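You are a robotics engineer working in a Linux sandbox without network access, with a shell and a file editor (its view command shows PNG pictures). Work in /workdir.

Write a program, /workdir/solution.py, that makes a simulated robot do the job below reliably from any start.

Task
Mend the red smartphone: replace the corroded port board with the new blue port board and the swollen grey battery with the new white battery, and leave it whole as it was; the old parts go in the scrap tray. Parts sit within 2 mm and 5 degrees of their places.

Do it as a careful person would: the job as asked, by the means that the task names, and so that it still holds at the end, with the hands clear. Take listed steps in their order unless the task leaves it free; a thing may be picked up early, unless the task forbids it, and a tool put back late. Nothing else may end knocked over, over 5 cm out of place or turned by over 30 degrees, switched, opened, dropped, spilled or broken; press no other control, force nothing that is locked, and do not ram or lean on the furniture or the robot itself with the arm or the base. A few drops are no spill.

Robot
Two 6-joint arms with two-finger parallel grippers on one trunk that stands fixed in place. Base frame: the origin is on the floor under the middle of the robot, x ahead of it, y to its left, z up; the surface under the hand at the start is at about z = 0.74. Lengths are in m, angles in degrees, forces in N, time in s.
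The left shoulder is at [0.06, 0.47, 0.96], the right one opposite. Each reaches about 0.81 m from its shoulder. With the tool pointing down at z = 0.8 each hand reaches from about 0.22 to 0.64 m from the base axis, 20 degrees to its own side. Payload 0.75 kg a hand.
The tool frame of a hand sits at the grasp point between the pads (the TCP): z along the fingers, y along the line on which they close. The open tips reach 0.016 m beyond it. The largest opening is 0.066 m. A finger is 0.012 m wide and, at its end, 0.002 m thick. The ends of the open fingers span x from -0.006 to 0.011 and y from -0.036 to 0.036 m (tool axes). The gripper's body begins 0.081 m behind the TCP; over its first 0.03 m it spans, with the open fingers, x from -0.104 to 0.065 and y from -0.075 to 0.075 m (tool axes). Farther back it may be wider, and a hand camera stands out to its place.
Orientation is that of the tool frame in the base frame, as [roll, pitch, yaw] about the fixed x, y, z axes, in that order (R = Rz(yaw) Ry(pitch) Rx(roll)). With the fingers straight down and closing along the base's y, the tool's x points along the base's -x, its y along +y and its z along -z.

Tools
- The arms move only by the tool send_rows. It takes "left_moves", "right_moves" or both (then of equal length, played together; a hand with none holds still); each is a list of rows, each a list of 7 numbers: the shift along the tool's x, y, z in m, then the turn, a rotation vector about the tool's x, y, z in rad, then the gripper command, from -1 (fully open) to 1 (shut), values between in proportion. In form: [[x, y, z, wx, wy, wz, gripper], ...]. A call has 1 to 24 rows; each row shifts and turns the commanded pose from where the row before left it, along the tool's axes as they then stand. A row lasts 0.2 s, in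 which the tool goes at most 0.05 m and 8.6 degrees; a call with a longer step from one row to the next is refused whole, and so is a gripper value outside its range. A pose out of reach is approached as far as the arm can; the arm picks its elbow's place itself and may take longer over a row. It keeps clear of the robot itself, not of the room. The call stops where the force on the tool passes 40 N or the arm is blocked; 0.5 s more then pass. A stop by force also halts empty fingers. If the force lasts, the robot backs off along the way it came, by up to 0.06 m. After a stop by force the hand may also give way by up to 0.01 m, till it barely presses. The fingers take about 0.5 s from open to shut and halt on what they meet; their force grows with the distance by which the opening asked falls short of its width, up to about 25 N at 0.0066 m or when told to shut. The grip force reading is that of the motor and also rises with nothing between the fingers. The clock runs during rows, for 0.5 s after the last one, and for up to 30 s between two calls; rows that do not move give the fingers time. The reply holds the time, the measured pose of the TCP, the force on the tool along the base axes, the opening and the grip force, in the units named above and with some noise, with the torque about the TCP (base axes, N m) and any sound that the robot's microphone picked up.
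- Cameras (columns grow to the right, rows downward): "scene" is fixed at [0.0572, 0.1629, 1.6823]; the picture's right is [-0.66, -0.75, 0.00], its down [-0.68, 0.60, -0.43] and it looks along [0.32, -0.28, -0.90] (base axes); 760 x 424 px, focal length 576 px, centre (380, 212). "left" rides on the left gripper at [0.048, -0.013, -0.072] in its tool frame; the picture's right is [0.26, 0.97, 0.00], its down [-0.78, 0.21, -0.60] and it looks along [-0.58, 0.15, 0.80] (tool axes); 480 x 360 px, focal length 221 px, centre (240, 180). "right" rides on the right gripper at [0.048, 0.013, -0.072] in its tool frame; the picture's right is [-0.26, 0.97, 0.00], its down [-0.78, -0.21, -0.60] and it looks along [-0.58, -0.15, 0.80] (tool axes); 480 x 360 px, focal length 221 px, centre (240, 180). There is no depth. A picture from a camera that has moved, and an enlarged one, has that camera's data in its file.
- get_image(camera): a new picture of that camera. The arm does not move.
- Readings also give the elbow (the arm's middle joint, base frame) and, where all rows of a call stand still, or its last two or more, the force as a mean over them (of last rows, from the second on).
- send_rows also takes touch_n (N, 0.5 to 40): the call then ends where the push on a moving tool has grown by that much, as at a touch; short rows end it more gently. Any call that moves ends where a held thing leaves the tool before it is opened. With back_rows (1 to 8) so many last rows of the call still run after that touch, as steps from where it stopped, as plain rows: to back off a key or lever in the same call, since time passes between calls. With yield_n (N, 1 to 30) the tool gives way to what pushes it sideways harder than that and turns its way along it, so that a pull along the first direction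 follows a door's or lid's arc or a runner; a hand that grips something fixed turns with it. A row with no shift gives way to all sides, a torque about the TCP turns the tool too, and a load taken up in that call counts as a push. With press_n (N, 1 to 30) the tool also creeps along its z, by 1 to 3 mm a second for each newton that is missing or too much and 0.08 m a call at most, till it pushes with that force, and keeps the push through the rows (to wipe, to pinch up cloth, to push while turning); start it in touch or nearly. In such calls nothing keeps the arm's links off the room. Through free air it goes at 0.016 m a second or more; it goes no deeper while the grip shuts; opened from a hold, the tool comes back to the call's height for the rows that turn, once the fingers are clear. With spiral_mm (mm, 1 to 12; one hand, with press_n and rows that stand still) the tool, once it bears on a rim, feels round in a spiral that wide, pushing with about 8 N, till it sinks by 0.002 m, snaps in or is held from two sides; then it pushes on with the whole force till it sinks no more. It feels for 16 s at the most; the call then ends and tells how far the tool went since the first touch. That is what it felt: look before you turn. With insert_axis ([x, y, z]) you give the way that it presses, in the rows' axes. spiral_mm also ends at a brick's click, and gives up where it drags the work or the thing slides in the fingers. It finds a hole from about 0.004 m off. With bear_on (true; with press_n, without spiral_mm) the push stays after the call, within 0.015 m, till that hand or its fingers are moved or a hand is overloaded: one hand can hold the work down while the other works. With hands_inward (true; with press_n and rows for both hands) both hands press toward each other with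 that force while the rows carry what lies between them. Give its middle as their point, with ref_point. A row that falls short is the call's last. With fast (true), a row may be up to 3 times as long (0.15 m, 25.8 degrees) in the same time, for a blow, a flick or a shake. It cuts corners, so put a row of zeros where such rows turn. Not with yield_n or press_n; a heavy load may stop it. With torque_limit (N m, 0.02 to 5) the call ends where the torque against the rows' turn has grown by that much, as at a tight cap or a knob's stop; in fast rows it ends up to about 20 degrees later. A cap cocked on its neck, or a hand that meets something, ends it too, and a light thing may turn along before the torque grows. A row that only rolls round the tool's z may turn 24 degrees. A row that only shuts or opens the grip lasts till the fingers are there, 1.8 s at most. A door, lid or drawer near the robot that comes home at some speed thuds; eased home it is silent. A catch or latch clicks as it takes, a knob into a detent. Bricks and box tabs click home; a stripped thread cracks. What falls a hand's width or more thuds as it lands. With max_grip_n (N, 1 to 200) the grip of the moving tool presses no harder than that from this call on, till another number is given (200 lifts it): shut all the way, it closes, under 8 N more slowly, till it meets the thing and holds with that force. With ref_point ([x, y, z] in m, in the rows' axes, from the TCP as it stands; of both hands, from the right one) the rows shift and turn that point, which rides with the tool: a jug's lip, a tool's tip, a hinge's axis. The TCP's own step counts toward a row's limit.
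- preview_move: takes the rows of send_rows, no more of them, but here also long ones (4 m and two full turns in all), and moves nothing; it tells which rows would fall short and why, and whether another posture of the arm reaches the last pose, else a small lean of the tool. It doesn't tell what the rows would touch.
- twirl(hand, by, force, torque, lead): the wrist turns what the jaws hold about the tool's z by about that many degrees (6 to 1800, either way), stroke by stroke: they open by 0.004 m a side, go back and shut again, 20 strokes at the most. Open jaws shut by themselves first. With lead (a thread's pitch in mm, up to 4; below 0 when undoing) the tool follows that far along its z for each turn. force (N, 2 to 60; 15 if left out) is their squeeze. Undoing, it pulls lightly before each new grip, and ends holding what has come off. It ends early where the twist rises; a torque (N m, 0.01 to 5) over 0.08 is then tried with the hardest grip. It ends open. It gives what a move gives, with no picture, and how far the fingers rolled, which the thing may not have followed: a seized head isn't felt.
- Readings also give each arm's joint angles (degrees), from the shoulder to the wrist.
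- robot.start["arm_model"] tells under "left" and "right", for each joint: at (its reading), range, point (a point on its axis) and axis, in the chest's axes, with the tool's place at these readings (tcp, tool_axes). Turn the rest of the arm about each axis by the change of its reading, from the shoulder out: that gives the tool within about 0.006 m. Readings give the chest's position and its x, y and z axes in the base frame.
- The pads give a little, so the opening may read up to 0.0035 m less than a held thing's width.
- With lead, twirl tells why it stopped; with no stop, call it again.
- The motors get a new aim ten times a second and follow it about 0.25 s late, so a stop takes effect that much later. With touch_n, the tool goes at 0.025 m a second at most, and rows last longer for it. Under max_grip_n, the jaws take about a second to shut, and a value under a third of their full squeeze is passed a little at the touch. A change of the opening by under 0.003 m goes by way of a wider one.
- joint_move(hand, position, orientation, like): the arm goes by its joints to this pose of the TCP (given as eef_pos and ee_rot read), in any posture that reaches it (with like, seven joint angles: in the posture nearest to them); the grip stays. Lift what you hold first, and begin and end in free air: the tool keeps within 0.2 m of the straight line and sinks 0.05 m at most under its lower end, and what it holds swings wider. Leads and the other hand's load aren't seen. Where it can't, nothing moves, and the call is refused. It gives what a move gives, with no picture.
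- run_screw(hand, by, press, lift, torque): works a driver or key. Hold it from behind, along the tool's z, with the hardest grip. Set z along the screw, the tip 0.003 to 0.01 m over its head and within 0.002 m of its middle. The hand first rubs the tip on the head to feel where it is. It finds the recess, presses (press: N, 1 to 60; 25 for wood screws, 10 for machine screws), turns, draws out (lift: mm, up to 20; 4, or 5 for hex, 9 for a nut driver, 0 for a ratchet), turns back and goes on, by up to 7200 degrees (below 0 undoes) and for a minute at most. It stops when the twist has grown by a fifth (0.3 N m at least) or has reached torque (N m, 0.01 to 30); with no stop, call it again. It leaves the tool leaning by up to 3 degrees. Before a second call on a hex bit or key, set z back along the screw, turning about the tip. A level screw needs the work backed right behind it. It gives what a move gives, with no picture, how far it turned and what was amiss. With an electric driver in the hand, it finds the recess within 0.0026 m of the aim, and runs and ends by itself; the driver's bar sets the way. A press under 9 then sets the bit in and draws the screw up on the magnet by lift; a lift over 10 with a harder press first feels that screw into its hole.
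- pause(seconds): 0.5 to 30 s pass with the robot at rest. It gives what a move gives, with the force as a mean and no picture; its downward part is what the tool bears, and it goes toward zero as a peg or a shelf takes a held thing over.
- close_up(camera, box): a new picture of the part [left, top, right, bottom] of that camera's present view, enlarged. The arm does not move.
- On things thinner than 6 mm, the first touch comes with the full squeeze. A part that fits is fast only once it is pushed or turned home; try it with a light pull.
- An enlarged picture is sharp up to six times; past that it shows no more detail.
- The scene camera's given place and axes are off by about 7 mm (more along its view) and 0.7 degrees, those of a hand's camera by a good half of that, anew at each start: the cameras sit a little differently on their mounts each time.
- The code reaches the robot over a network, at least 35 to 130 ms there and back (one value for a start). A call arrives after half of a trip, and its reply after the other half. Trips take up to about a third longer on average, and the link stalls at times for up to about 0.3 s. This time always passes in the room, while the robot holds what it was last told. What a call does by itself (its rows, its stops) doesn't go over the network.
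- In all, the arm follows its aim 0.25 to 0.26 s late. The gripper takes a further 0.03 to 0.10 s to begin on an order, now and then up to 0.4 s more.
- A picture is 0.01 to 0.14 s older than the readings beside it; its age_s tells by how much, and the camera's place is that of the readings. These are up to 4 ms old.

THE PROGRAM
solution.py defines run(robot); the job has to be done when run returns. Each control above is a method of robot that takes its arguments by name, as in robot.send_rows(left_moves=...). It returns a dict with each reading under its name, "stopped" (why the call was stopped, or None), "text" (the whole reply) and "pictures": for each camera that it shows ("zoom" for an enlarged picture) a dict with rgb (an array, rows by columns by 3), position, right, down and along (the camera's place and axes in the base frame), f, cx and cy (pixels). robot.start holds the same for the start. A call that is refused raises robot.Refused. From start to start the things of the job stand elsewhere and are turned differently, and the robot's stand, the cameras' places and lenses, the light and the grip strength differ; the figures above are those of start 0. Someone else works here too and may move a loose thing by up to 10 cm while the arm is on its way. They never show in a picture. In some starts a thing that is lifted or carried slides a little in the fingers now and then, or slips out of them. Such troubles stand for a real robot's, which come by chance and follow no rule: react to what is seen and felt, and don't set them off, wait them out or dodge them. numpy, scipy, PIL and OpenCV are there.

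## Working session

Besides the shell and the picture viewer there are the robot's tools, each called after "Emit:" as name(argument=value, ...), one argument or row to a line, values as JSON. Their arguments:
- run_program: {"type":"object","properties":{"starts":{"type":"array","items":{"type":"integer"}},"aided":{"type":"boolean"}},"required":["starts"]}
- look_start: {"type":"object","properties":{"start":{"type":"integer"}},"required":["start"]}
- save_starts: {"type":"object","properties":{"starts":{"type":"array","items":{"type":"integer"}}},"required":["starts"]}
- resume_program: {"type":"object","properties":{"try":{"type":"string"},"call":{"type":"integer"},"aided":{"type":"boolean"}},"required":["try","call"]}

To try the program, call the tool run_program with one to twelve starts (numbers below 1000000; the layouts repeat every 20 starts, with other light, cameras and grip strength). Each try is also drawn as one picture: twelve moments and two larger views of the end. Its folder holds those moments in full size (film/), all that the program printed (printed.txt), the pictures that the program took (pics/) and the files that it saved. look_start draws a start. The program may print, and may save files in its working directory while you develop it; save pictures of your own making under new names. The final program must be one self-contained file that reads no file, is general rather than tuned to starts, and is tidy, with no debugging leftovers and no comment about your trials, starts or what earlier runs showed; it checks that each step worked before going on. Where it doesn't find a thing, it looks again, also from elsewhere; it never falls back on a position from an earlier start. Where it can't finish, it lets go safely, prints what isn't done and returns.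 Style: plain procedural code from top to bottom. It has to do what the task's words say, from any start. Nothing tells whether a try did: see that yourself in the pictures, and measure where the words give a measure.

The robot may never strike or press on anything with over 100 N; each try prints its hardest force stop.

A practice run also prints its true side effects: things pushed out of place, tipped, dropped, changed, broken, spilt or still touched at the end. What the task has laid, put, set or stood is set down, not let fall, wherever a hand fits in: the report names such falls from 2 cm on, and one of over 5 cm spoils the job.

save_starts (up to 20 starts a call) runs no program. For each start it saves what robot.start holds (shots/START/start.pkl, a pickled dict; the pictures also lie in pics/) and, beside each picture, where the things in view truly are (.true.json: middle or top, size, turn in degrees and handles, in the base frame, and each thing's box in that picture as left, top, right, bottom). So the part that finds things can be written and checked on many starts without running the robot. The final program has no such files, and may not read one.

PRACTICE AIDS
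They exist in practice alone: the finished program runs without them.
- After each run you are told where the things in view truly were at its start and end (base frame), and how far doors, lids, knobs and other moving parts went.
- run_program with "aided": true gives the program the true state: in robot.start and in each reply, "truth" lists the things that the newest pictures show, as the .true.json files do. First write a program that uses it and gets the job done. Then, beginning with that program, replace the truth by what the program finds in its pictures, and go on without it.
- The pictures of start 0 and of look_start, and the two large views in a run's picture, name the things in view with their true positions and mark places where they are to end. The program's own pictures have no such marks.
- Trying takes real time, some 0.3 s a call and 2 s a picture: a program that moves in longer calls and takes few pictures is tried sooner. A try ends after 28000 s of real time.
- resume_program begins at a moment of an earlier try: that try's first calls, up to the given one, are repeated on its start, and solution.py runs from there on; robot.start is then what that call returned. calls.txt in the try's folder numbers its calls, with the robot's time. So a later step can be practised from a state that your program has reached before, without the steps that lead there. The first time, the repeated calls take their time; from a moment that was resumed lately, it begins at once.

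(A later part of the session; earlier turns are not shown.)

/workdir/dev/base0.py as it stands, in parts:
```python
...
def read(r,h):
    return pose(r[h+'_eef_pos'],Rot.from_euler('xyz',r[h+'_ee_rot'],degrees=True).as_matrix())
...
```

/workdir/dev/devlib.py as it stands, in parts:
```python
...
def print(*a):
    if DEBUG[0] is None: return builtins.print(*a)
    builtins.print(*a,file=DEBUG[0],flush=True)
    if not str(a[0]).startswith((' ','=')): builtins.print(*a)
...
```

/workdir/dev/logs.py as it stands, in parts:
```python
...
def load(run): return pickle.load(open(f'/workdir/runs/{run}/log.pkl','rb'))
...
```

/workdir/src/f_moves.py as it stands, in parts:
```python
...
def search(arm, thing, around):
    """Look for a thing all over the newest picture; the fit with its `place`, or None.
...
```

Emit:
run_program(
  starts=[72,64,87,79,65,89],
)

```text
start 72: the program ran to its end; ended at 445 s after 463 calls; force stops 0; side effects: none; picture: runs/030_start72/film.png
truly, at the start (base frame, m): new blue port board middle [0.358, -0.175, 0.756], turned -90.0 degrees; new white battery middle [0.468, -0.175, 0.757], turned -90.0 degrees; red back cover middle [0.413, -0.05, 0.776], turned -90.0 degrees; scrap tray top [0.448, 0.165, 0.752], turned -90.0 degrees; scrap tray middle [0.448, 0.165, 0.757], turned -90.0 degrees; clamped phone middle [0.413, -0.05, 0.764], turned -90.0 degrees; blue work board middle [0.413, -0.05, 0.747], turned -90.0 degrees; repair leaflet middle [0.667, -0.014, 0.873], turned -90.0 degrees
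truly, at the end (base frame, m): red back cover middle [0.413, -0.05, 0.776], turned -90.0 degrees; corroded port board middle [0.419, 0.164, 0.753], turned -90.0 degrees; swollen grey battery middle [0.462, 0.165, 0.754], turned -90.0 degrees; scrap tray top [0.448, 0.165, 0.752], turned -90.0 degrees; scrap tray middle [0.448, 0.165, 0.757], turned -90.0 degrees; clamped phone middle [0.413, -0.05, 0.764], turned -90.0 degrees; blue work board middle [0.413, -0.05, 0.747], turned -90.0 degrees
TEST FOOL scrap tray [-9.0, 42.0] 15
the scrap tray is not where it was; searching
TEST FOOL new port board [-38.0, 69.0] -7
the new port board is not where it was; searching
TEST FOOL new battery [15.0, -73.0] 15
the new battery is not where it was; searching
TEST DROP new battery [28.0, -69.0, 41.0]
trouble with the new battery: test drop
the new battery is not where it was; searching
the phone is mended and the old parts are in the scrap tray

start 64: the program ran to its end; ended at 488 s after 513 calls; force stops 0; side effects: none; picture: runs/030_start64/film.png
truly, at the start (base frame, m): new blue port board middle [0.308, -0.175, 0.756], turned -90.0 degrees; new white battery middle [0.418, -0.175, 0.757], turned -90.0 degrees; red back cover middle [0.363, -0.05, 0.776], turned -90.0 degrees; scrap tray top [0.398, 0.165, 0.752], turned -90.0 degrees; clamped phone middle [0.363, -0.05, 0.764], turned -90.0 degrees; scrap tray middle [0.398, 0.165, 0.757], turned -90.0 degrees; blue work board middle [0.363, -0.05, 0.747], turned -90.0 degrees
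truly, at the end (base frame, m): red back cover middle [0.363, -0.05, 0.776], turned -90.0 degrees; corroded port board middle [0.367, 0.166, 0.753], turned -90.0 degrees; swollen grey battery middle [0.412, 0.164, 0.754], turned -90.0 degrees; scrap tray top [0.398, 0.166, 0.752], turned -90.0 degrees; scrap tray middle [0.398, 0.166, 0.757], turned -90.0 degrees; clamped phone middle [0.363, -0.05, 0.764], turned -90.0 degrees; blue work board middle [0.363, -0.05, 0.747], turned -90.0 degrees
TEST FOOL scrap tray [26.0, 68.0] 5
the scrap tray is not where it was; searching
TEST FOOL scrap tray [57.0, 1.0] 19
the scrap tray is not where it was; searching
TEST DROP new port board [-54.0, -76.0, 41.0]
trouble with the new port board: test drop
the new port board is not where it was; searching
TEST FOOL speaker bar [5.0, -93.0] 22
trouble with the speaker bar: no hand gets to the speaker bar
the speaker bar is not where it was; searching
TEST FOOL new battery [89.0, -26.0] 15
the new battery is not where it was; searching
TEST DROP back cover [0.0, -118.0, 45.0]
trouble with the back cover: test drop
the back cover is not where it was; searching
the phone is mended and the old parts are in the scrap tray

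start 87: the program ran to its end; ended at 550 s after 570 calls; force stops 0; side effects: none; picture: runs/030_start87/film.png
truly, at the start (base frame, m): new blue port board middle [0.408, -0.125, 0.756], turned -90.0 degrees; new white battery middle [0.518, -0.125, 0.757], turned -90.0 degrees; red back cover middle [0.463, 0.0, 0.776], turned -90.0 degrees; scrap tray top [0.498, 0.215, 0.752], turned -90.0 degrees; clamped phone middle [0.463, 0.0, 0.764], turned -90.0 degrees; blue work board middle [0.463, 0.0, 0.747], turned -90.0 degrees; scrap tray middle [0.498, 0.215, 0.757], turned -90.0 degrees
truly, at the end (base frame, m): new blue port board middle [0.416, 0.0, 0.774], turned -90.0 degrees; black speaker bar middle [0.416, 0.0, 0.778], turned -90.0 degrees; red back cover middle [0.463, 0.0, 0.776], turned -90.0 degrees; corroded port board middle [0.47, 0.216, 0.753], turned -90.0 degrees; swollen grey battery middle [0.513, 0.214, 0.754], turned -90.0 degrees; scrap tray top [0.498, 0.215, 0.752], turned -90.0 degrees; scrap tray middle [0.498, 0.215, 0.757], turned -90.0 degrees; clamped phone middle [0.463, 0.0, 0.764], turned -90.0 degrees; blue work board middle [0.463, 0.0, 0.747], turned -90.0 degrees
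TEST FOOL scrap tray [29.0, 45.0] 12
TEST FOOL phone [22.0, 84.0] -8
the phone is not where it was; searching
TEST DROP swollen battery [43.0, 238.0, 41.0]
trouble with the swollen battery: test drop
the swollen battery is not where it was; searching
the scrap tray is not where it was; searching
TEST DROP speaker bar [-70.0, 109.0, 43.0]
trouble with the speaker bar: test drop
the speaker bar is not where it was; searching
TEST FOOL scrap tray [-5.0, -64.0] 25
the scrap tray is not where it was; searching
TEST DROP new port board [-54.0, -102.0, 40.0]
trouble with the new port board: test drop
the new port board is not where it was; searching
TEST FOOL speaker bar [-52.0, 38.0] -4
the speaker bar is not where it was; searching
TEST FOOL new battery [63.0, -46.0] -20
the new battery is not where it was; searching
the phone is mended and the old parts are in the scrap tray

start 79: the program ran to its end; ended at 598 s after 570 calls; force stops 0; side effects: none; picture: runs/030_start79/film.png
truly, at the start (base frame, m): new blue port board middle [0.408, -0.125, 0.756], turned -90.0 degrees; new white battery middle [0.518, -0.125, 0.757], turned -90.0 degrees; red back cover middle [0.463, 0.0, 0.776], turned -90.0 degrees; scrap tray top [0.498, 0.215, 0.752], turned -90.0 degrees; scrap tray middle [0.498, 0.215, 0.757], turned -90.0 degrees; clamped phone middle [0.463, 0.0, 0.764], turned -90.0 degrees; blue work board middle [0.463, 0.0, 0.747], turned -90.0 degrees
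truly, at the end (base frame, m): new blue port board middle [0.408, -0.125, 0.756], turned -90.0 degrees; new white battery middle [0.518, -0.125, 0.757], turned -90.0 degrees; black speaker bar middle [0.394, 0.108, 0.759], turned -90.0 degrees; red back cover middle [0.465, -0.224, 0.753], turned -89.0 degrees; corroded port board middle [0.394, 0.108, 0.756], turned -90.0 degrees; swollen grey battery middle [0.512, 0.214, 0.754], turned -90.0 degrees; scrap tray top [0.498, 0.215, 0.752], turned -90.0 degrees; scrap tray middle [0.498, 0.215, 0.757], turned -90.0 degrees; clamped phone middle [0.463, 0.0, 0.764], turned -90.0 degrees; blue work board middle [0.463, 0.0, 0.747], turned -90.0 degrees
e phone is not where it was; searching
TEST DROP back cover [1.0, -223.0, 45.0]
trouble with the back cover: test drop
the back cover is not where it was; searching
the corroded port board is not where it was; searching
trouble with the corroded port board: the corroded port board was not found
the corroded port board is not where it was; searching
trouble with the corroded port board: the corroded port board was not found
the corroded port board is not where it was; searching
trouble with the corroded port board: the corroded port board was not found
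the corroded port board is not where it was; searching
trouble with the corroded port board: the corroded port board was not found
the corroded port board is not where it was; searching
trouble with the corroded port board: the corroded port board was not found
the corroded port board is not where it was; searching
trouble with the corroded port board: the corroded port board was not found
the corroded port board is not where it was; searching
trouble with the corroded port board: the corroded port board was not found
the corroded port board is not where it was; searching
trouble with the corroded port board: the corroded port board was not found
the corroded port board is not where it was; searching
trouble with the corroded port board: the corroded port board was not found
the corroded port board is not where it was; searching
trouble with the corroded port board: the corroded port board was not found
the corroded port board is not where it was; searching
trouble with the corroded port board: the corroded port board was not found
the corroded port board is not where it was; searching
trouble with the corroded port board: the corroded port board was not found
the corroded port board is not where it was; searching
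trouble with the corroded port board: the corroded port board was not found
the corroded port board is not where it was; searching
trouble with the corroded port board: the corroded port board was not found
the corroded port board is not where it was; searching
trouble with the corroded port board: the corroded port board was not found
the corroded port board is not where it was; searching
trouble with the corroded port board: the corroded port board was not found
not done: the corroded port board is not in the tray
not done: the new port board is not in the phone
not done: the speaker bar is not in the phone
not done: the new battery is not in the phone
not done: the back cover is not in the phone

start 65: the program ran to its end; ended at 555 s after 548 calls; force stops 0; side effects: none; picture: runs/030_start65/film.png
truly, at the start (base frame, m): new blue port board middle [0.308, -0.175, 0.756], turned -90.0 degrees; new white battery middle [0.418, -0.175, 0.757], turned -90.0 degrees; red back cover middle [0.363, -0.05, 0.776], turned -90.0 degrees; scrap tray top [0.398, 0.165, 0.752], turned -90.0 degrees; scrap tray middle [0.398, 0.165, 0.757], turned -90.0 degrees; clamped phone middle [0.363, -0.05, 0.764], turned -90.0 degrees; blue work board middle [0.363, -0.05, 0.747], turned -90.0 degrees; repair leaflet middle [0.654, -0.151, 0.873], turned -86.0 degrees
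truly, at the end (base frame, m): red back cover middle [0.363, -0.049, 0.776], turned -90.0 degrees; corroded port board middle [0.367, 0.165, 0.753], turned -90.0 degrees; swollen grey battery middle [0.413, 0.166, 0.754], turned -90.0 degrees; scrap tray top [0.398, 0.165, 0.752], turned -90.0 degrees; scrap tray middle [0.398, 0.165, 0.757], turned -90.0 degrees; clamped phone middle [0.363, -0.049, 0.764], turned -90.0 degrees; blue work board middle [0.363, -0.05, 0.747], turned -90.0 degrees
TEST DROP back cover [0.0, -151.0, 42.0]
trouble with the back cover: test drop
the back cover is not where it was; searching
trouble with the swollen battery: stopped in row 9 (left hand): the held thing left the tool; the commanded pose is now the measured one
the swollen battery is not where it was; searching
trouble with the swollen battery: stopped in row 4 (left hand): the held thing left the tool; the commanded pose is now the measured one
the swollen battery is not where it was; searching
TEST FOOL scrap tray [-57.0, 48.0] -3
TEST FOOL phone [-67.0, 52.0] -18
the phone is not where it was; searching
the scrap tray is not where it was; searching
trouble with the corroded port board: stopped in row 1 (left hand): the held thing left the tool; the commanded pose is now the measured one
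the corroded port board is not where it was; searching
TEST FOOL speaker bar [-29.0, -61.0] 5
the speaker bar is not where it was; searching
TEST FOOL new battery [-55.0, 47.0] 11
the new battery is not where it was; searching
the phone is mended and the old parts are in the scrap tray

start 89: the program ran to its end; ended at 654 s after 624 calls; force stops 0; side effects: none; picture: runs/030_start89/film.png
truly, at the start (base frame, m): new blue port board middle [0.358, -0.225, 0.756], turned -90.0 degrees; new white battery middle [0.468, -0.225, 0.757], turned -90.0 degrees; red back cover middle [0.413, -0.1, 0.776], turned -90.0 degrees; scrap tray top [0.448, 0.115, 0.752], turned -90.0 degrees; clamped phone middle [0.413, -0.1, 0.764], turned -90.0 degrees; scrap tray middle [0.448, 0.115, 0.757], turned -90.0 degrees; blue work board middle [0.413, -0.1, 0.747], turned -90.0 degrees; repair leaflet middle [0.674, -0.16, 0.873], turned -91.0 degrees
truly, at the end (base frame, m): red back cover middle [0.413, -0.1, 0.776], turned -90.0 degrees; corroded port board middle [0.417, 0.12, 0.753], turned -91.0 degrees; swollen grey battery middle [0.461, 0.118, 0.754], turned -91.0 degrees; scrap tray top [0.447, 0.118, 0.752], turned -91.0 degrees; clamped phone middle [0.413, -0.1, 0.764], turned -90.0 degrees; blue work board middle [0.413, -0.1, 0.747], turned -90.0 degrees; scrap tray middle [0.447, 0.118, 0.757], turned -91.0 degrees
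trouble with the corroded port board: stopped in row 5 (left hand): the held thing left the tool; the commanded pose is now the measured one
the corroded port board is not where it was; searching
trouble with the corroded port board: stopped in row 2 (left hand): the held thing left the tool; the commanded pose is now the measured one
the corroded port board is not where it was; searching
trouble with the speaker bar: the fingers did not get down beside the speaker bar
TEST DROP speaker bar [-65.0, 100.0, 43.0]
trouble with the speaker bar: test drop
the speaker bar is not where it was; searching
TEST FOOL new battery [2.0, -76.0] -21
the new battery is not where it was; searching
TEST DROP new battery [49.0, -115.0, 40.0]
trouble with the new battery: test drop
the new battery is not where it was; searching
TEST FOOL back cover [68.0, -62.0] -2
the back cover is not where it was; searching
the phone is mended and the old parts are in the scrap tray
```

```bash
cd /workdir; grep -n -A28 "== .* speaker bar aside" runs/030_start79/debug.txt | cut -c1-150 | head -50; echo; for f in runs/02[35]_start*/debug.txt runs/030_start*/debug.txt runs/019_start*/debug.txt; do awk '/speaker bar aside/{s=1} s&&/hold/{h=$0} s&&/picked/{print FILENAME, h, $0; exit}' $f; done | sed 's/runs.//; s/.debug.txt//; s/way.*True//' | cut -c1-140
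```

```text
66:== c125 speaker bar aside
67-   m64 c127 phone  True 273 1.0 [-0.28 -0.24  0.01 -0.18  0.14  0.39] 
68-   m65 c128 speaker bar  True 84 1.0 [-47.43  -0.48  27.76   0.05   0.42   0.33] 
69-  hold c128 left lean 4 open 63 way (0, 0) True [0.   0.   0.55]
70-   m67 c131 phone  True 259 0.99 [-0.2  -0.22  0.03 -0.12  0.23  0.44] 
71-   m68 c132 speaker bar  True 84 1.0 [-47.39  -0.58  27.91   0.12   0.44   0.39] like 0.98
72-  !c137 ['heard: pop']
73-   m70 c141 speaker bar HELD True 84 1.0 [-47.65   0.32  42.37   0.53   0.66   0.18] 
74-  picked c141 [-0.98 -0.23 -0.16] 51.2
75-   m73 c146 speaker bar HELD True 84 1.0 [-69.33 108.8   15.56  -0.15  -0.01  -0.02] 
76-  bear c151 -1.5
77-   m75 c155 speaker bar  True 84 1.0 [-68.64 108.12   9.64  -0.21   0.43  -0.  ] like 0.92
78-=> c155 False [ 1.36 -1.88  2.34 -0.21  0.42  0.  ]
79:== c155 speaker bar aside
80-   m77 c158 speaker bar  True 84 1.0 [-68.35 108.72   9.46  -0.05   0.5    0.04] like 0.83
81-=> c158 True [ 1.65 -1.28  2.16 -0.05  0.5   0.04]
82-== c158 corroded port board in the tray
83-   m79 c160 phone  True 265 1.0 [-0.3  -0.04  0.06 -0.07  0.16  0.2 ] 
84-   m80 c160 corroded port board  False 16 0.12 [-42.26   3.48  23.47   0.2   -0.11   3.07] 
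85-   m82 c161 phone  True 265 1.0 [-0.29 -0.05  0.06 -0.06  0.15  0.2 ] 
86-the corroded port board is not where it was; searching
87-   m84 c163 corroded port board  False 0 0.0 [-47.63  -0.19   3.    -0.     0.     0.2 ] 
88-   m86 c166 corroded port board  False 6 0.46 [-76.87 -23.64   2.99   0.03   1.76  -0.99] 
89-   m88 c169 corroded port board  False 3 0.19 [-26.32  39.95   1.25   3.18  -1.06 -81.33] 
90-   m90 c172 corroded port board  False 9 0.16 [ 65.76 153.42   4.1   -3.94  -1.36 -83.69] 
91-   m92 c175 corroded port board  False 11 0.42 [-80.09  19.88   4.3    1.18   0.32   0.59] 
92-   l93 c177 left True 230 0.84 jump [0.92 0.28 1.25] tip [-166.01    0.19  111.49]
93-   m94 c177 corroded port board  False 14 0.09 [-138.23   -0.23    2.73   -0.03   -1.78    0.05] 
94-   m96 c179 corroded port board  False 0 0.0 [32.37 -0.19  3.   -0.    0.    0.2 ] 
95-   m98 c182 corroded port board  False 0 0.0 [ 89.14 258.52   1.7   -0.85   3.67 -52.4 ] 
96-   l99 c184 left True 198 0.79 jump [ 0.93  0.13 -4.85] tip [-124.58  -39.53   65.65]
97-   m100 c184 corroded port board  False 0 0.0 [ -37.63 -130.19    3.      0.      0.      0.2 ] 
98-trouble with the corroded port board: the corroded port board was not found
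99-== c185 corroded port board in the tray
100-   l101 c187 left True 188 0.97 jump [-1.56 -0.12  4.2 ] tip [-47.07   0.85  47.41]
101-   m102 c187 phone  True 266 1.0 [-0.27 -0.   -0.03 -0.21  0.11  0.16] 
102-   m103 c187 corroded port board  False 18 0.13 [-42.56   3.66  23.93  -1.14   0.22   2.95] 
103-   m105 c188 phone  True 266 1.0 [-0.27 -0.02 -0.01 -0.19  0.14  0.17] 
104-the corroded port board is not where it was; searching
105-   m107 c190 corroded port board  False 0 0.0 [-47.61  -0.08   3.     0.     0.     0.17] 
106-   m109 c193 corroded port board  False 6 0.46 [-77.6  -23.64   3.16  -0.05   1.68  -1.05] 
107-   m111 c195 corroded port board  False 0 0.0 [-87.61 -50.08   3.    -0.     0.     0.17] 

023_start52   hold c126 left lean 12 open 63  [0.   0.   1.25]   picked c148 [-0.03 -0.1   1.08] 50.8
023_start56   hold c106 left lean 0 open 63  [0.  0.  0.2]   picked c119 [-1.   -0.15 -0.26] 50.8
023_start59   hold c110 left lean 4 open 63  [0.   0.   0.55]   picked c126 [ 0.34 -0.09  0.59] 51.1
023_start60   hold c101 left lean 0 open 63  [0.  0.  0.2]   picked c113 [-0.59 -0.17  0.8 ] 51.1
023_start62   hold c103 left lean 0 open 63  [0.  0.  0.2]   picked c119 [-0.3  -0.19 -0.28] 51.0
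023_start67   hold c136 left lean 4 open 63  [0.   0.   0.55]   picked c163 [-0.07 -0.21 -0.29] 50.9
025_start63   hold c103 left lean 0 open 63  [0.  0.  0.2]   picked c114 [ 0.03 -0.07  0.36] 50.9
025_start64   hold c106 left lean 0 open 63  [0.  0.  0.2]   picked c118 [-0.65 -0.18  0.27] 50.7
025_start65   hold c103 left lean 0 open 63  [0.  0.  0.2]   picked c118 [ 0.8  -0.1   0.52] 51.0
025_start66   hold c133 right lean 0 open 63  [0.  0.  0.2]   picked c143 [ 0.02  0.17 -0.09] 51.0
025_start68   hold c115 left lean 0 open 63  [0.  0.  0.2]   picked c129 [-0.54 -0.04  0.54] 51.0
025_start70   hold c133 right lean 0 open 63  [0.  0.  0.2]   picked c149 [-0.04  0.32  0.03] 50.9
025_start72   hold c111 left lean 12 open 63  [0.   0.   1.25]   picked c129 [-0.84 -0.2   1.1 ] 51.2
025_start79   hold c115 left lean 4 open 63  [0.   0.   0.55]   picked c135 [-0.92 -0.2  -0.17] 51.1
025_start81   hold c101 left lean 0 open 63  [0.  0.  0.2]   picked c116 [ 0.16 -0.16  0.23] 51.1
025_start87   hold c127 left lean 4 open 63  [0.   0.   0.55]   picked c143 [ 0.03 -0.13  0.35] 51.0
025_start89   hold c141 right lean 0 open 63  [0.  0.  0.2]   picked c154 [-0.25  0.24 -0.37] 50.8
025_start90   hold c140 right lean 0 open 63  [0.  0.  0.2]   picked c156 [0.13 0.21 0.81] 51.1
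030_start64   hold c114 left lean 0 open 63  [0.  0.  0.2]   picked c129 [ 0.34 -0.21 -0.03] 50.9
030_start65   hold c242 left lean 0 open 63  [0.  0.  0.2]   picked c258 [-0.34 -0.12  0.28] 51.0
030_start72   hold c108 left lean 12 open 63  [0.   0.   1.25]   picked c121 [-0.31 -0.17  2.06] 51.1
030_start79   hold c128 left lean 4 open 63  [0.   0.   0.55]   picked c141 [-0.98 -0.23 -0.16] 51.2
030_start87   hold c174 left lean 4 open 63  [0.   0.   0.55]   picked c191 [ 0.63 -0.17  0.11] 51.0
030_start89   hold c144 right lean 0 open 63  [0.  0.  0.2]   picked c158 [-0.7   0.23  0.19] 51.0
019_start51   hold c101 left lean 0 open 63  [0.  0.  0.2]   picked c113 [-0.08 -0.18  0.18] 50.9
019_start52   hold c101 left lean 12 open 63  [0.   0.   1.25]   picked c119 [-0.22 -0.12  0.8 ] 50.9
019_start53   hold c100 left lean 0 open 63  [0.  0.  0.2]   picked c115 [ 0.21 -0.16  0.35] 51.0
019_start54   hold c103 left lean 0 open 63  [0.  0.  0.2]   picked c117 [ 1.07 -0.15  0.47] 50.9
019_start55   hold c111 left lean 0 open 63  [0.  0.  0.2]   picked c127 [ 0.39 -0.16  0.31] 50.9
019_start56   hold c99 left lean 0 open 63  [0.  0.  0.2]   picked c113 [ 0.1  -0.14  0.31] 50.9
019_start57   hold c101 left lean 0 open 63  [0.  0.  0.2]   picked c115 [-0.47 -0.14  0.51] 50.7
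019_start58   hold c103 left lean 0 open 63  [0.  0.  0.2]   picked c117 [ 0.14 -0.19  0.03] 50.7
019_start59   hold c110 left lean 4 open 63  [0.   0.   0.55]   picked c125 [-1.1  -0.09  0.54] 51.3
019_start60   hold c102 left lean 0 open 63  [0.  0.  0.2]   picked c115 [ 0.19 -0.16 -0.26] 50.9
019_start61   hold c99 left lean 0 open 63  [0.  0.  0.2]   picked c118 [ 0.37 -0.11  0.4 ] 50.8
019_start69   hold c133 right lean 0 open 63  [0.  0.  0.2]   picked c148 [0.29 0.24 0.2 ] 50.7
```

```bash
cd /workdir/dev; python3 - <<'E'
import glob,re,pickle,numpy as np
np.set_printoptions(precision=1,suppress=True,linewidth=170)
for f in sorted(glob.glob('/workdir/runs/0[23]*_start*/debug.txt')):
    L=open(f).read().split('\n')
    for i,l in enumerate(L):
        if 'did not get down beside the speaker' in l:
            h=[x for x in L[:i] if x.startswith('  hold')][-1];m=[x for x in L[:i] if 'speaker bar  True' in x][-1]
            c=int(re.search(r'c(\d+)',[x for x in L[i:] if x.startswith('==')][0])[1])
            T=[t for t in pickle.load(open(f.replace('debug.txt','trace.pkl'),'rb')) if c-6<=t[0]<=c-2]
            print(f.split('/')[3],h[7:32],h[-16:],m[m.index('['):m.index(']')][:22],'|',' '.join(str(t[2][:3]) for t in T[-4:]))
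E
```

```text
025_start64 c230 right lean 0 open 63 ue [0.  0.  0.2] [-70.72 110.35   7.18  | [-70.5 109.5   8.4] [-70.9 110.    7.9] [-71.1 109.3   5. ] [-71.2 108.4   5.1]
026_start64 c104 left lean 0 open 63  ue [0.  0.  0.2] [-47.14   0.22  27.8   | [-47.4   1.2  27.3] [-47.8   0.8  27.2] [-47.7   0.6  27.4] [-48.2   1.3  26.7]
027_start72 c280 right lean 12 open 6 [0.   0.   1.25] [-71.47 110.51   7.22  | [-71.3 110.1   7.7] [-71.6 110.3   9.2] [-70.6 111.6  10.1] [-71.3 110.1   9.6]
027_start87 c147 left lean 4 open 63  [0.   0.   0.55] [-47.3   -0.37  28.06  | [-45.5  -1.7  33.3] [-46.5  -1.6  32.1] [-47.7  -0.5  28. ] [-46.2  -0.6  30. ]
027_start89 c473 right lean 0 open 63 ue [0.  0.  0.2] [-67.97 112.4    7.23  | [-67.6 113.    8.3] [-67.9 111.9   8.3] [-67.8 112.9   9.5] [-66.9 114.    8.9]
029_start64 c214 left lean 0 open 63  ue [0.  0.  0.6] [-39.68  61.61  -0.41  | [-37.6  58.6   9.2] [-37.3  58.1   9.2] [-37.7  58.1   8.5] [-37.6  58.    8.6]
029_start87 c176 left lean 4 open 63  [0.   0.   0.55] [-47.09   0.22  28.21  | [-46.5  -0.2  27.8] [-47.2  -1.4  30.4] [-48.6   0.5  26.7] [-46.5  -0.4  27.4]
030_start89 c356 right lean 0 open 63 ue [0.  0.  0.2] [-69.41 110.13   7.25  | [-69.  110.9   8.5] [-70.  109.2   6.6] [-69.3 110.2   9. ] [-67.8 112.1   9.7]
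```

```bash
cd /workdir; ls; ls src dev; wc -l src/*; cat dev/stub.py; cat dev/drop.txt dev/fool.txt
```

```text
dev
mont.py
pics
runs
shots
solution.py
src
start0
dev:
__pycache__
an1.py
an2.py
an3.py
an4.py
an5.py
an6.py
an7.py
ba1.pkl
ba1.py
ba2.py
base0.py
build.py
cover1.py
creep.py
devlib.py
drop.txt
ends.py
face1.py
face2.py
face3.py
face4.py
fing.py
fing2.py
fool.txt
logs.py
lost0.py
lost1.py
lost2.py
lost3.py
ortho.py
re1.py
re2.py
recheck.py
release.py
resume.txt
s2.py
show.py
slides.py
spk.py
spk2.py
spk3.py
src_015
src_017
src_018
src_026
src_029
stub.py
survey.py
survey2.py
t1.py
tr.py
v0.py
v13.py
v13b.py
v13c.py
v13d.py

src:
0_head.py
a_math.py
b_arm.py
c_vision.py
d_locate.py
e_things.py
f_moves.py
g_job.py
   39 src/0_head.py
   69 src/a_math.py
  221 src/b_arm.py
  200 src/c_vision.py
   92 src/d_locate.py
  257 src/e_things.py
  452 src/f_moves.py
  154 src/g_job.py
 1484 total
import sys; sys.path.insert(0,'/workdir/dev')
from devlib import dev_run as run
0.3
0.4
```

```bash
cd /workdir; cat src/0_head.py src/a_math.py src/b_arm.py
```

```text
import re
from types import SimpleNamespace

import cv2
import numpy as np
from numpy.linalg import inv
from scipy.ndimage import gaussian_filter1d
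from scipy.spatial.transform import Rotation

# Gripper. The tip frame has the tool's axes and lies midway between the fingers' ends.
FULL_OPENING = 66.0
TIP_IN_TOOL = (2.5, 0.0, 16.0)
FINGER_HALF, FINGER_END, FINGER_TAPER, FINGER_SLOPE = 5.05, 1.57, 0.19, 0.445

# How far (degrees) each joint's aim must lie beyond the joint to hold it up and to drag it.
SAG = np.array([0, 0, -0.1, 0, -0.04, 0])
SAG_PER_LEVER = np.array([0, 0.0024, 0.0012, 0.003, 0.0006, 0])
FRICTION = np.array([0.27, 0.3, 0.2, 0.1, 0.06, 0.24])
FRICTION_PER_SAG = np.array([0, 0.31, 0.28, 0, 0, 0])
STIFFNESS = np.array([43.0, 265.0, 227.0, 10.0, 37.0, 10.0])
BIG_JOINTS = np.array([True, True, True, False, False, True])
STRAIGHTEST_ELBOW = np.radians(15)
STAND_FRONT, STAND_TOP = 180.0, 828.0

# Calibrated on the way: joint offsets, the mat's pose and the camera's seat on the hand.
ERROR_PRIOR = np.r_[np.radians([1.5, 1.5, 2, 4, 3, 4]), 25, 25, 4, np.radians([0.2, 0.2, 4]),
                    3, 3, 3, np.radians([0.4, 0.4, 0.4])]

MAT_LEVEL, MAT_HALF, TABLE_TOP = 748.0, (130.0, 315.0), -8.0
OUTLINES = [(0, 0, 94.6, 51.7), (55, -125, 37.0, 31.6), (-55, -125, 14.65, 32.6),
            (-69.9, 110.25, 14.75, 32.8), (0, -234.8, 74.6, 41.65)]
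RESTS = [(55, -125, 24, 19), (-55, -125, 6.7, 19), (-70, 110, 6.7, 19)]
LINE, LIGHTER, DARKER = (0, 0, 0), (0.33, 0.33, 0.33), (-0.33, -0.33, -0.33)
REDDER, BLUER, WARMER = (1.0, -0.5, -0.5), (-0.7, 0.0, 0.7), (0.7, 0.0, -0.7)
REST_TOP, TRAY_FLOOR, FRAME_TOP, TRAVEL_HEIGHT = 6.6, 3.6, 31.6, 43.0
COVER_SPOT, RELAY_SPOT = (0, -235, 0), (10, 98, 0)
SPEAKER_REST, BOARD_REST, BATTERY_REST = (-70, 110, 7.3), (-55, -125, REST_TOP), (55, -125, REST_TOP)
BOARD_SEAT, SPEAKER_SEAT = (-47.4, 0, 24.6), (-47.4, 0, 27.6)
BATTERY_SEAT, COVER_SEAT = (-4.9, 0, 24.6), (0, 0, 23.3)
def require(condition, trouble):
    if not condition:
        raise RuntimeError(trouble)


# ---------------------------------------------------------------- rigid motions

def pose(position=(0, 0, 0), rotation=np.eye(3)):
    matrix = np.eye(4)
    matrix[:3, :3] = rotation
    matrix[:3, 3] = position
    return matrix


def turn(rotvec):
    return cv2.Rodrigues(np.asarray(rotvec, float))[0]


def twist(vector):
    return pose(vector[:3], turn(vector[3:]))


def untwist(matrix):
    return np.r_[matrix[:3, 3], Rotation.from_matrix(matrix[:3, :3]).as_rotvec()]


def flat(x, y, z=0.0, yaw=0.0):
    """A level pose; yaw in degrees."""
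    return pose((x, y, z), turn((0, 0, np.radians(yaw))))


def yaw_of(matrix):
    return np.degrees(np.arctan2(-matrix[0, 1], matrix[1, 1]))


def tilt_of(matrix):
    return np.degrees(np.arccos(np.clip(matrix[2, 2], -1, 1)))


def shifted(matrix, x=0.0, y=0.0, z=0.0):
    return pose((x, y, z)) @ matrix


def at_height(matrix, z):
    return shifted(matrix, z=z - matrix[2, 3])


def level(matrix, z=None):
    return flat(*matrix[:2, 3], matrix[2, 3] if z is None else z, yaw_of(matrix))


def apply(matrix, points):
    return np.asarray(points) @ matrix[:3, :3].T + matrix[:3, 3]


def gap(goal, present):
    """Shift and rotation vector from one pose to another, in their common frame."""
    return np.r_[goal[:3, 3] - present[:3, 3],
                 Rotation.from_matrix(goal[:3, :3] @ present[:3, :3].T).as_rotvec()]


def between(first, second, share):
    step = gap(second, first) * share
    return pose(first[:3, 3] + step[:3], turn(step[3:]) @ first[:3, :3])


def downward(x, y, z, lean=0.0, yaw=0.0):
    """Fingertips pointing down, leaning forward by `lean` degrees about the closing line."""
    return flat(x, y, z, yaw) @ pose(rotation=turn((0, np.pi - np.radians(lean), 0)))
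# ---------------------------------------------------------------- arms

def make_arm(robot, side, things):
    start = robot.start
    model = start["arm_model"][side]
    joints = [0, 1, 3, 4, 5, 6]
    chest = pose(np.array(start["chest position"]) * 1000,
                 Rotation.from_matrix(np.array(start["chest axes"]).T).as_matrix())
    axes = np.array(model["axis"])[joints] @ chest[:3, :3].T
    arm = SimpleNamespace(
        robot=robot, side=side, sign=1 if side == "left" else -1,
        home=np.radians(model["at"])[joints],
        points=apply(chest, np.array(model["point"])[joints] * 1000),
        axes=axes / np.linalg.norm(axes, axis=1, keepdims=True),
        tool=chest @ pose(np.array(model["tcp"]) * 1000,
                          Rotation.from_matrix(np.array(model["tool_axes"]).T).as_matrix()),
        things=things, latch=things.cover, held=None, mat=None, parked=False, ready=False,
        opening=FULL_OPENING, lean=0, trim=np.zeros(6),
        errors=np.zeros(18), spread=np.diag(ERROR_PRIOR ** 2))
    arm.q = arm.aim = arm.fixed_at = arm.home.copy()
    take_reading(arm, start)
    arm.mount = inv(arm.read) @ camera_pose(start["pictures"][side])
    arm.tip = inv(arm.mount) @ pose(TIP_IN_TOOL)
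    return arm


def forward(arm, q):
    """Tool pose in the base frame and its Jacobian at these joint angles."""
    chain = np.eye(4)
    axes, points = [], []
    for axis, point, angle in zip(arm.axes, arm.points, q - arm.home):
        axes.append(chain[:3, :3] @ axis)
        points.append(apply(chain, point))
        rotation = turn(axis * angle)
        chain = chain @ pose(point - rotation @ point, rotation)
    tool = chain @ arm.tool
    return tool, np.vstack([np.cross(axes, tool[:3, 3] - np.array(points)).T, np.transpose(axes)])


def inverse(arm, tool, q):
    """Joint angles nearest to q that bring the tool to this pose, or as near as they can."""
    q = q.copy()
    weight = np.array([1, 1, 1, 200, 200, 200])
    for _ in range(40):
        reached, jacobian = forward(arm, q)
        miss = gap(tool, reached) * weight
        if np.abs(miss).max() < 1e-3:
            break
        jacobian = jacobian * weight[:, None]
        step = np.linalg.solve(jacobian.T @ jacobian + np.eye(6), jacobian.T @ miss)
        q += step * min(1, 0.3 / (np.abs(step).max() + 1e-12))
        q[2] = max(q[2], STRAIGHTEST_ELBOW)
    return q


def take_reading(arm, reply):
    arm.read = pose(np.array(reply[arm.side + "_eef_pos"]) * 1000,
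                    Rotation.from_euler("xyz", reply[arm.side + "_ee_rot"], degrees=True).as_matrix())
    arm.q = inverse(arm, arm.read, np.radians(reply[arm.side + "_joint angles"])[[0, 1, 3, 4, 5, 6]])
    arm.width = reply[arm.side + "_width"] * 1000
    listen(arm, reply)


def listen(arm, reply):
    """A snap tells that the latching part in work has caught, a pop that it has come free."""
    for sound in re.findall(r"\b(snap|pop)\b", reply["text"]):
        arm.latch.latched = sound == "snap"


def camera_at(arm, q, errors=None):
    """Where the hand camera truly is in the mat frame, by the calibration so far."""
    errors = arm.errors if errors is None else errors
    return (twist(errors[6:12]) @ inv(arm.mat) @ forward(arm, q + errors[:6])[0]
            @ arm.mount @ twist(errors[12:]))


def tip_of(arm):
    return camera_at(arm, arm.q) @ arm.tip


def tool_for(arm, tip):
    """The true tool pose in the base frame for a pose of the fingertips in the mat frame."""
    return arm.mat @ inv(twist(arm.errors[6:12])) @ tip @ inv(arm.mount @ twist(arm.errors[12:]) @ arm.tip)


def joints_for(arm, tip, near):
    """The joint readings at which the fingertips truly have this pose."""
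    return inverse(arm, tool_for(arm, tip), near + arm.errors[:6]) - arm.errors[:6]


def reaches(arm, tip, spare=18.0):
    """Whether the arm gets to a pose with so many mm to spare."""
    shoulder, elbow, wrist = arm.points[[1, 2, 4]]
    length = np.linalg.norm(elbow - shoulder) + np.linalg.norm(wrist - elbow)
    return np.linalg.norm(apply(tool_for(arm, tip) @ inv(arm.tool), wrist) - shoulder) < length - spare


def clears_stand(arm, tip, spare=12.0):
    """Whether the gripper and its load keep off the plate on which the arms stand."""
    tool = tool_for(arm, tip)
    body = apply(tool, [(x, s * y, z) for x, y, z in ((65, 75, -81), (-104, 75, -81), (18, 65, -50)) for s in (-1, 1)])
    ends = apply(tool, [(arm.held.half_x if arm.held else 11, y, 16) for y in (-36, 36)])
    return (ends[:, 0].min() > STAND_FRONT + spare
            and ((body[:, 0] > STAND_FRONT + spare) | (body[:, 2] > STAND_TOP + spare)).all())


def send(arm, aims):
    """Send joint aims as rows, and take the reading."""
    command = forward(arm, arm.aim)[0]
    grip = float(np.clip(1 - 2 * arm.opening / FULL_OPENING, -1, 1))
    rows = []
    for aim in aims:
        start, end = command, forward(arm, aim)[0]
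        step = gap(end, start)
        count = int(max(np.linalg.norm(step[:3]) / 45, np.linalg.norm(step[3:]) / 0.14)) + 1
        for index in range(1, count + 1):
            following = between(start, end, index / count)
            row = untwist(inv(command) @ following)
            rows.append([*map(float, row[:3] / 1000), *map(float, row[3:]), grip])
            command = following
    arm.aim = np.array(aims[-1])
    for first in range(0, len(rows), 24):
        reply = arm.robot.send_rows(**{arm.side + "_moves": rows[first:first + 24]})
        take_reading(arm, reply)
        if reply["stopped"]:
            arm.aim = arm.q
            require(False, reply["stopped"])


def anchor(arm, tool):
    """Go to an absolute pose, so that the commanded pose is known again."""
    angles = Rotation.from_matrix(tool[:3, :3]).as_euler("xyz", degrees=True)
    reply = arm.robot.joint_move(hand=arm.side, position=[float(v) for v in tool[:3, 3] / 1000],
                                 orientation=[float(v) for v in angles])
    take_reading(arm, reply)
    arm.aim = inverse(arm, tool, arm.q)


def led(arm, q, way=np.zeros(6)):
    """The aim that holds each joint at q against gravity, and drags it against friction.

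    `way` is -1, 0 or 1 for each joint."""
    tool, jacobian = forward(arm, q)
    sag = np.radians(jacobian[2] * SAG_PER_LEVER + SAG)
    return q + sag + arm.trim + way * (np.radians(FRICTION) + FRICTION_PER_SAG * np.abs(sag))


def glide(arm, path, learn=True):
    """Follow a path of joint angles. In free air, learn from where the joints come to rest."""
    points = [arm.q] + list(path)
    aims = []
    for last, point in zip(points, points[1:]):
        way = np.clip((point - last) * len(path) / 0.001, -1, 1)
        if not aims and len(path) > 1:
            aims.append(led(arm, last, 0.7 * way))
        aims.append(led(arm, point, way))
    if np.linalg.norm(gap(forward(arm, aims[-1])[0], forward(arm, arm.aim)[0])[:3]) < 3:
        aims.insert(0, aims[0] + (0, np.radians(0.35) * (-way[1] or 1), 0, 0, 0, 0))
    send(arm, aims + aims[-1:])
    if learn:
        dragged = np.abs(way) > 0.9
        dragged[3:5] = True
        arm.trim = arm.trim + 0.2 * dragged * np.clip(points[-1] - arm.q, -0.005, 0.005)


def line_to(arm, tip, step=30.0):
    """Joint path that takes the fingertips straight to a pose, `step` mm a row."""
    start = tip_of(arm)
    way = gap(tip, start)
    count = int(max(np.linalg.norm(way[:3]) / step, np.linalg.norm(way[3:]) * 300 / step)) + 1
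    path = [arm.q]
    for index in range(1, count + 1):
        path.append(joints_for(arm, between(start, tip, index / count), path[-1]))
    return path[1:]


def move(arm, tip, step=30.0, learn=True):
    """Go straight to a pose. The short moves into and out of touch go as far as the arm gets."""
    require(not learn or reaches(arm, tip, 5) and clears_stand(arm, tip, 5), "the place is out of the arm's reach")
    glide(arm, line_to(arm, tip, step), learn)


def settle(arm, goal, across=0.6, height=0.8, angle=0.6, tries=14):
    """Nudge the fingertips until they are within these tolerances (mm, degrees) of a pose.

    The three big joints stick, so each is moved only when that is worth it."""
    scale = 1 / np.r_[across, across, height, np.radians([1.5 * angle, 1.5 * angle, angle])]
    stuck = np.zeros(6)
    for attempt in range(tries + 1):
        tip = tip_of(arm)
        miss = gap(goal, tip) * scale
        if max(np.hypot(*miss[:2]), *np.abs(miss[2:])) < 1:
            return True
        if attempt == tries:
            return False
        jacobian = np.transpose([gap(camera_at(arm, arm.q + step) @ arm.tip, tip) / 1e-4
                                 for step in np.eye(6) * 1e-4]) * scale[:, None]
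        options = []
        for choice in np.ndindex(2, 2, 2, 2):
            free = np.array([*choice[:3], 1, 1, choice[3]], bool)
            step = np.zeros(6)
            part = jacobian[:, free]
            step[free] = np.linalg.solve(part.T @ part + 500 * np.eye(free.sum()), part.T @ miss)
            cost = np.sum((miss - jacobian @ step) ** 2) + 0.3 * sum(choice[:3]) + 0.1 * choice[3]
            options.append((cost, tuple(step)))
        step = np.array(min(options)[1])
        before = arm.q
        extra = np.where(stuck * step > 0, stuck, 0)
        glide(arm, [before + step + extra])
        lazy = (np.abs(arm.q - before) < 0.3 * np.abs(step)) & BIG_JOINTS
        stuck = np.where(lazy, np.clip(extra + np.sign(step) * 0.0012, -0.005, 0.005), 0)


def bear(arm, aim, force):
    """Add a vertical force (N, upward) to an aim, spread over the joints so that it stays vertical."""
    send(arm, [aim + forward(arm, arm.q)[1][2] / 1000 * force / STIFFNESS] * 2)


def set_opening(arm, opening):
    arm.opening = min(opening, FULL_OPENING)
    send(arm, [arm.aim] * 4)
```

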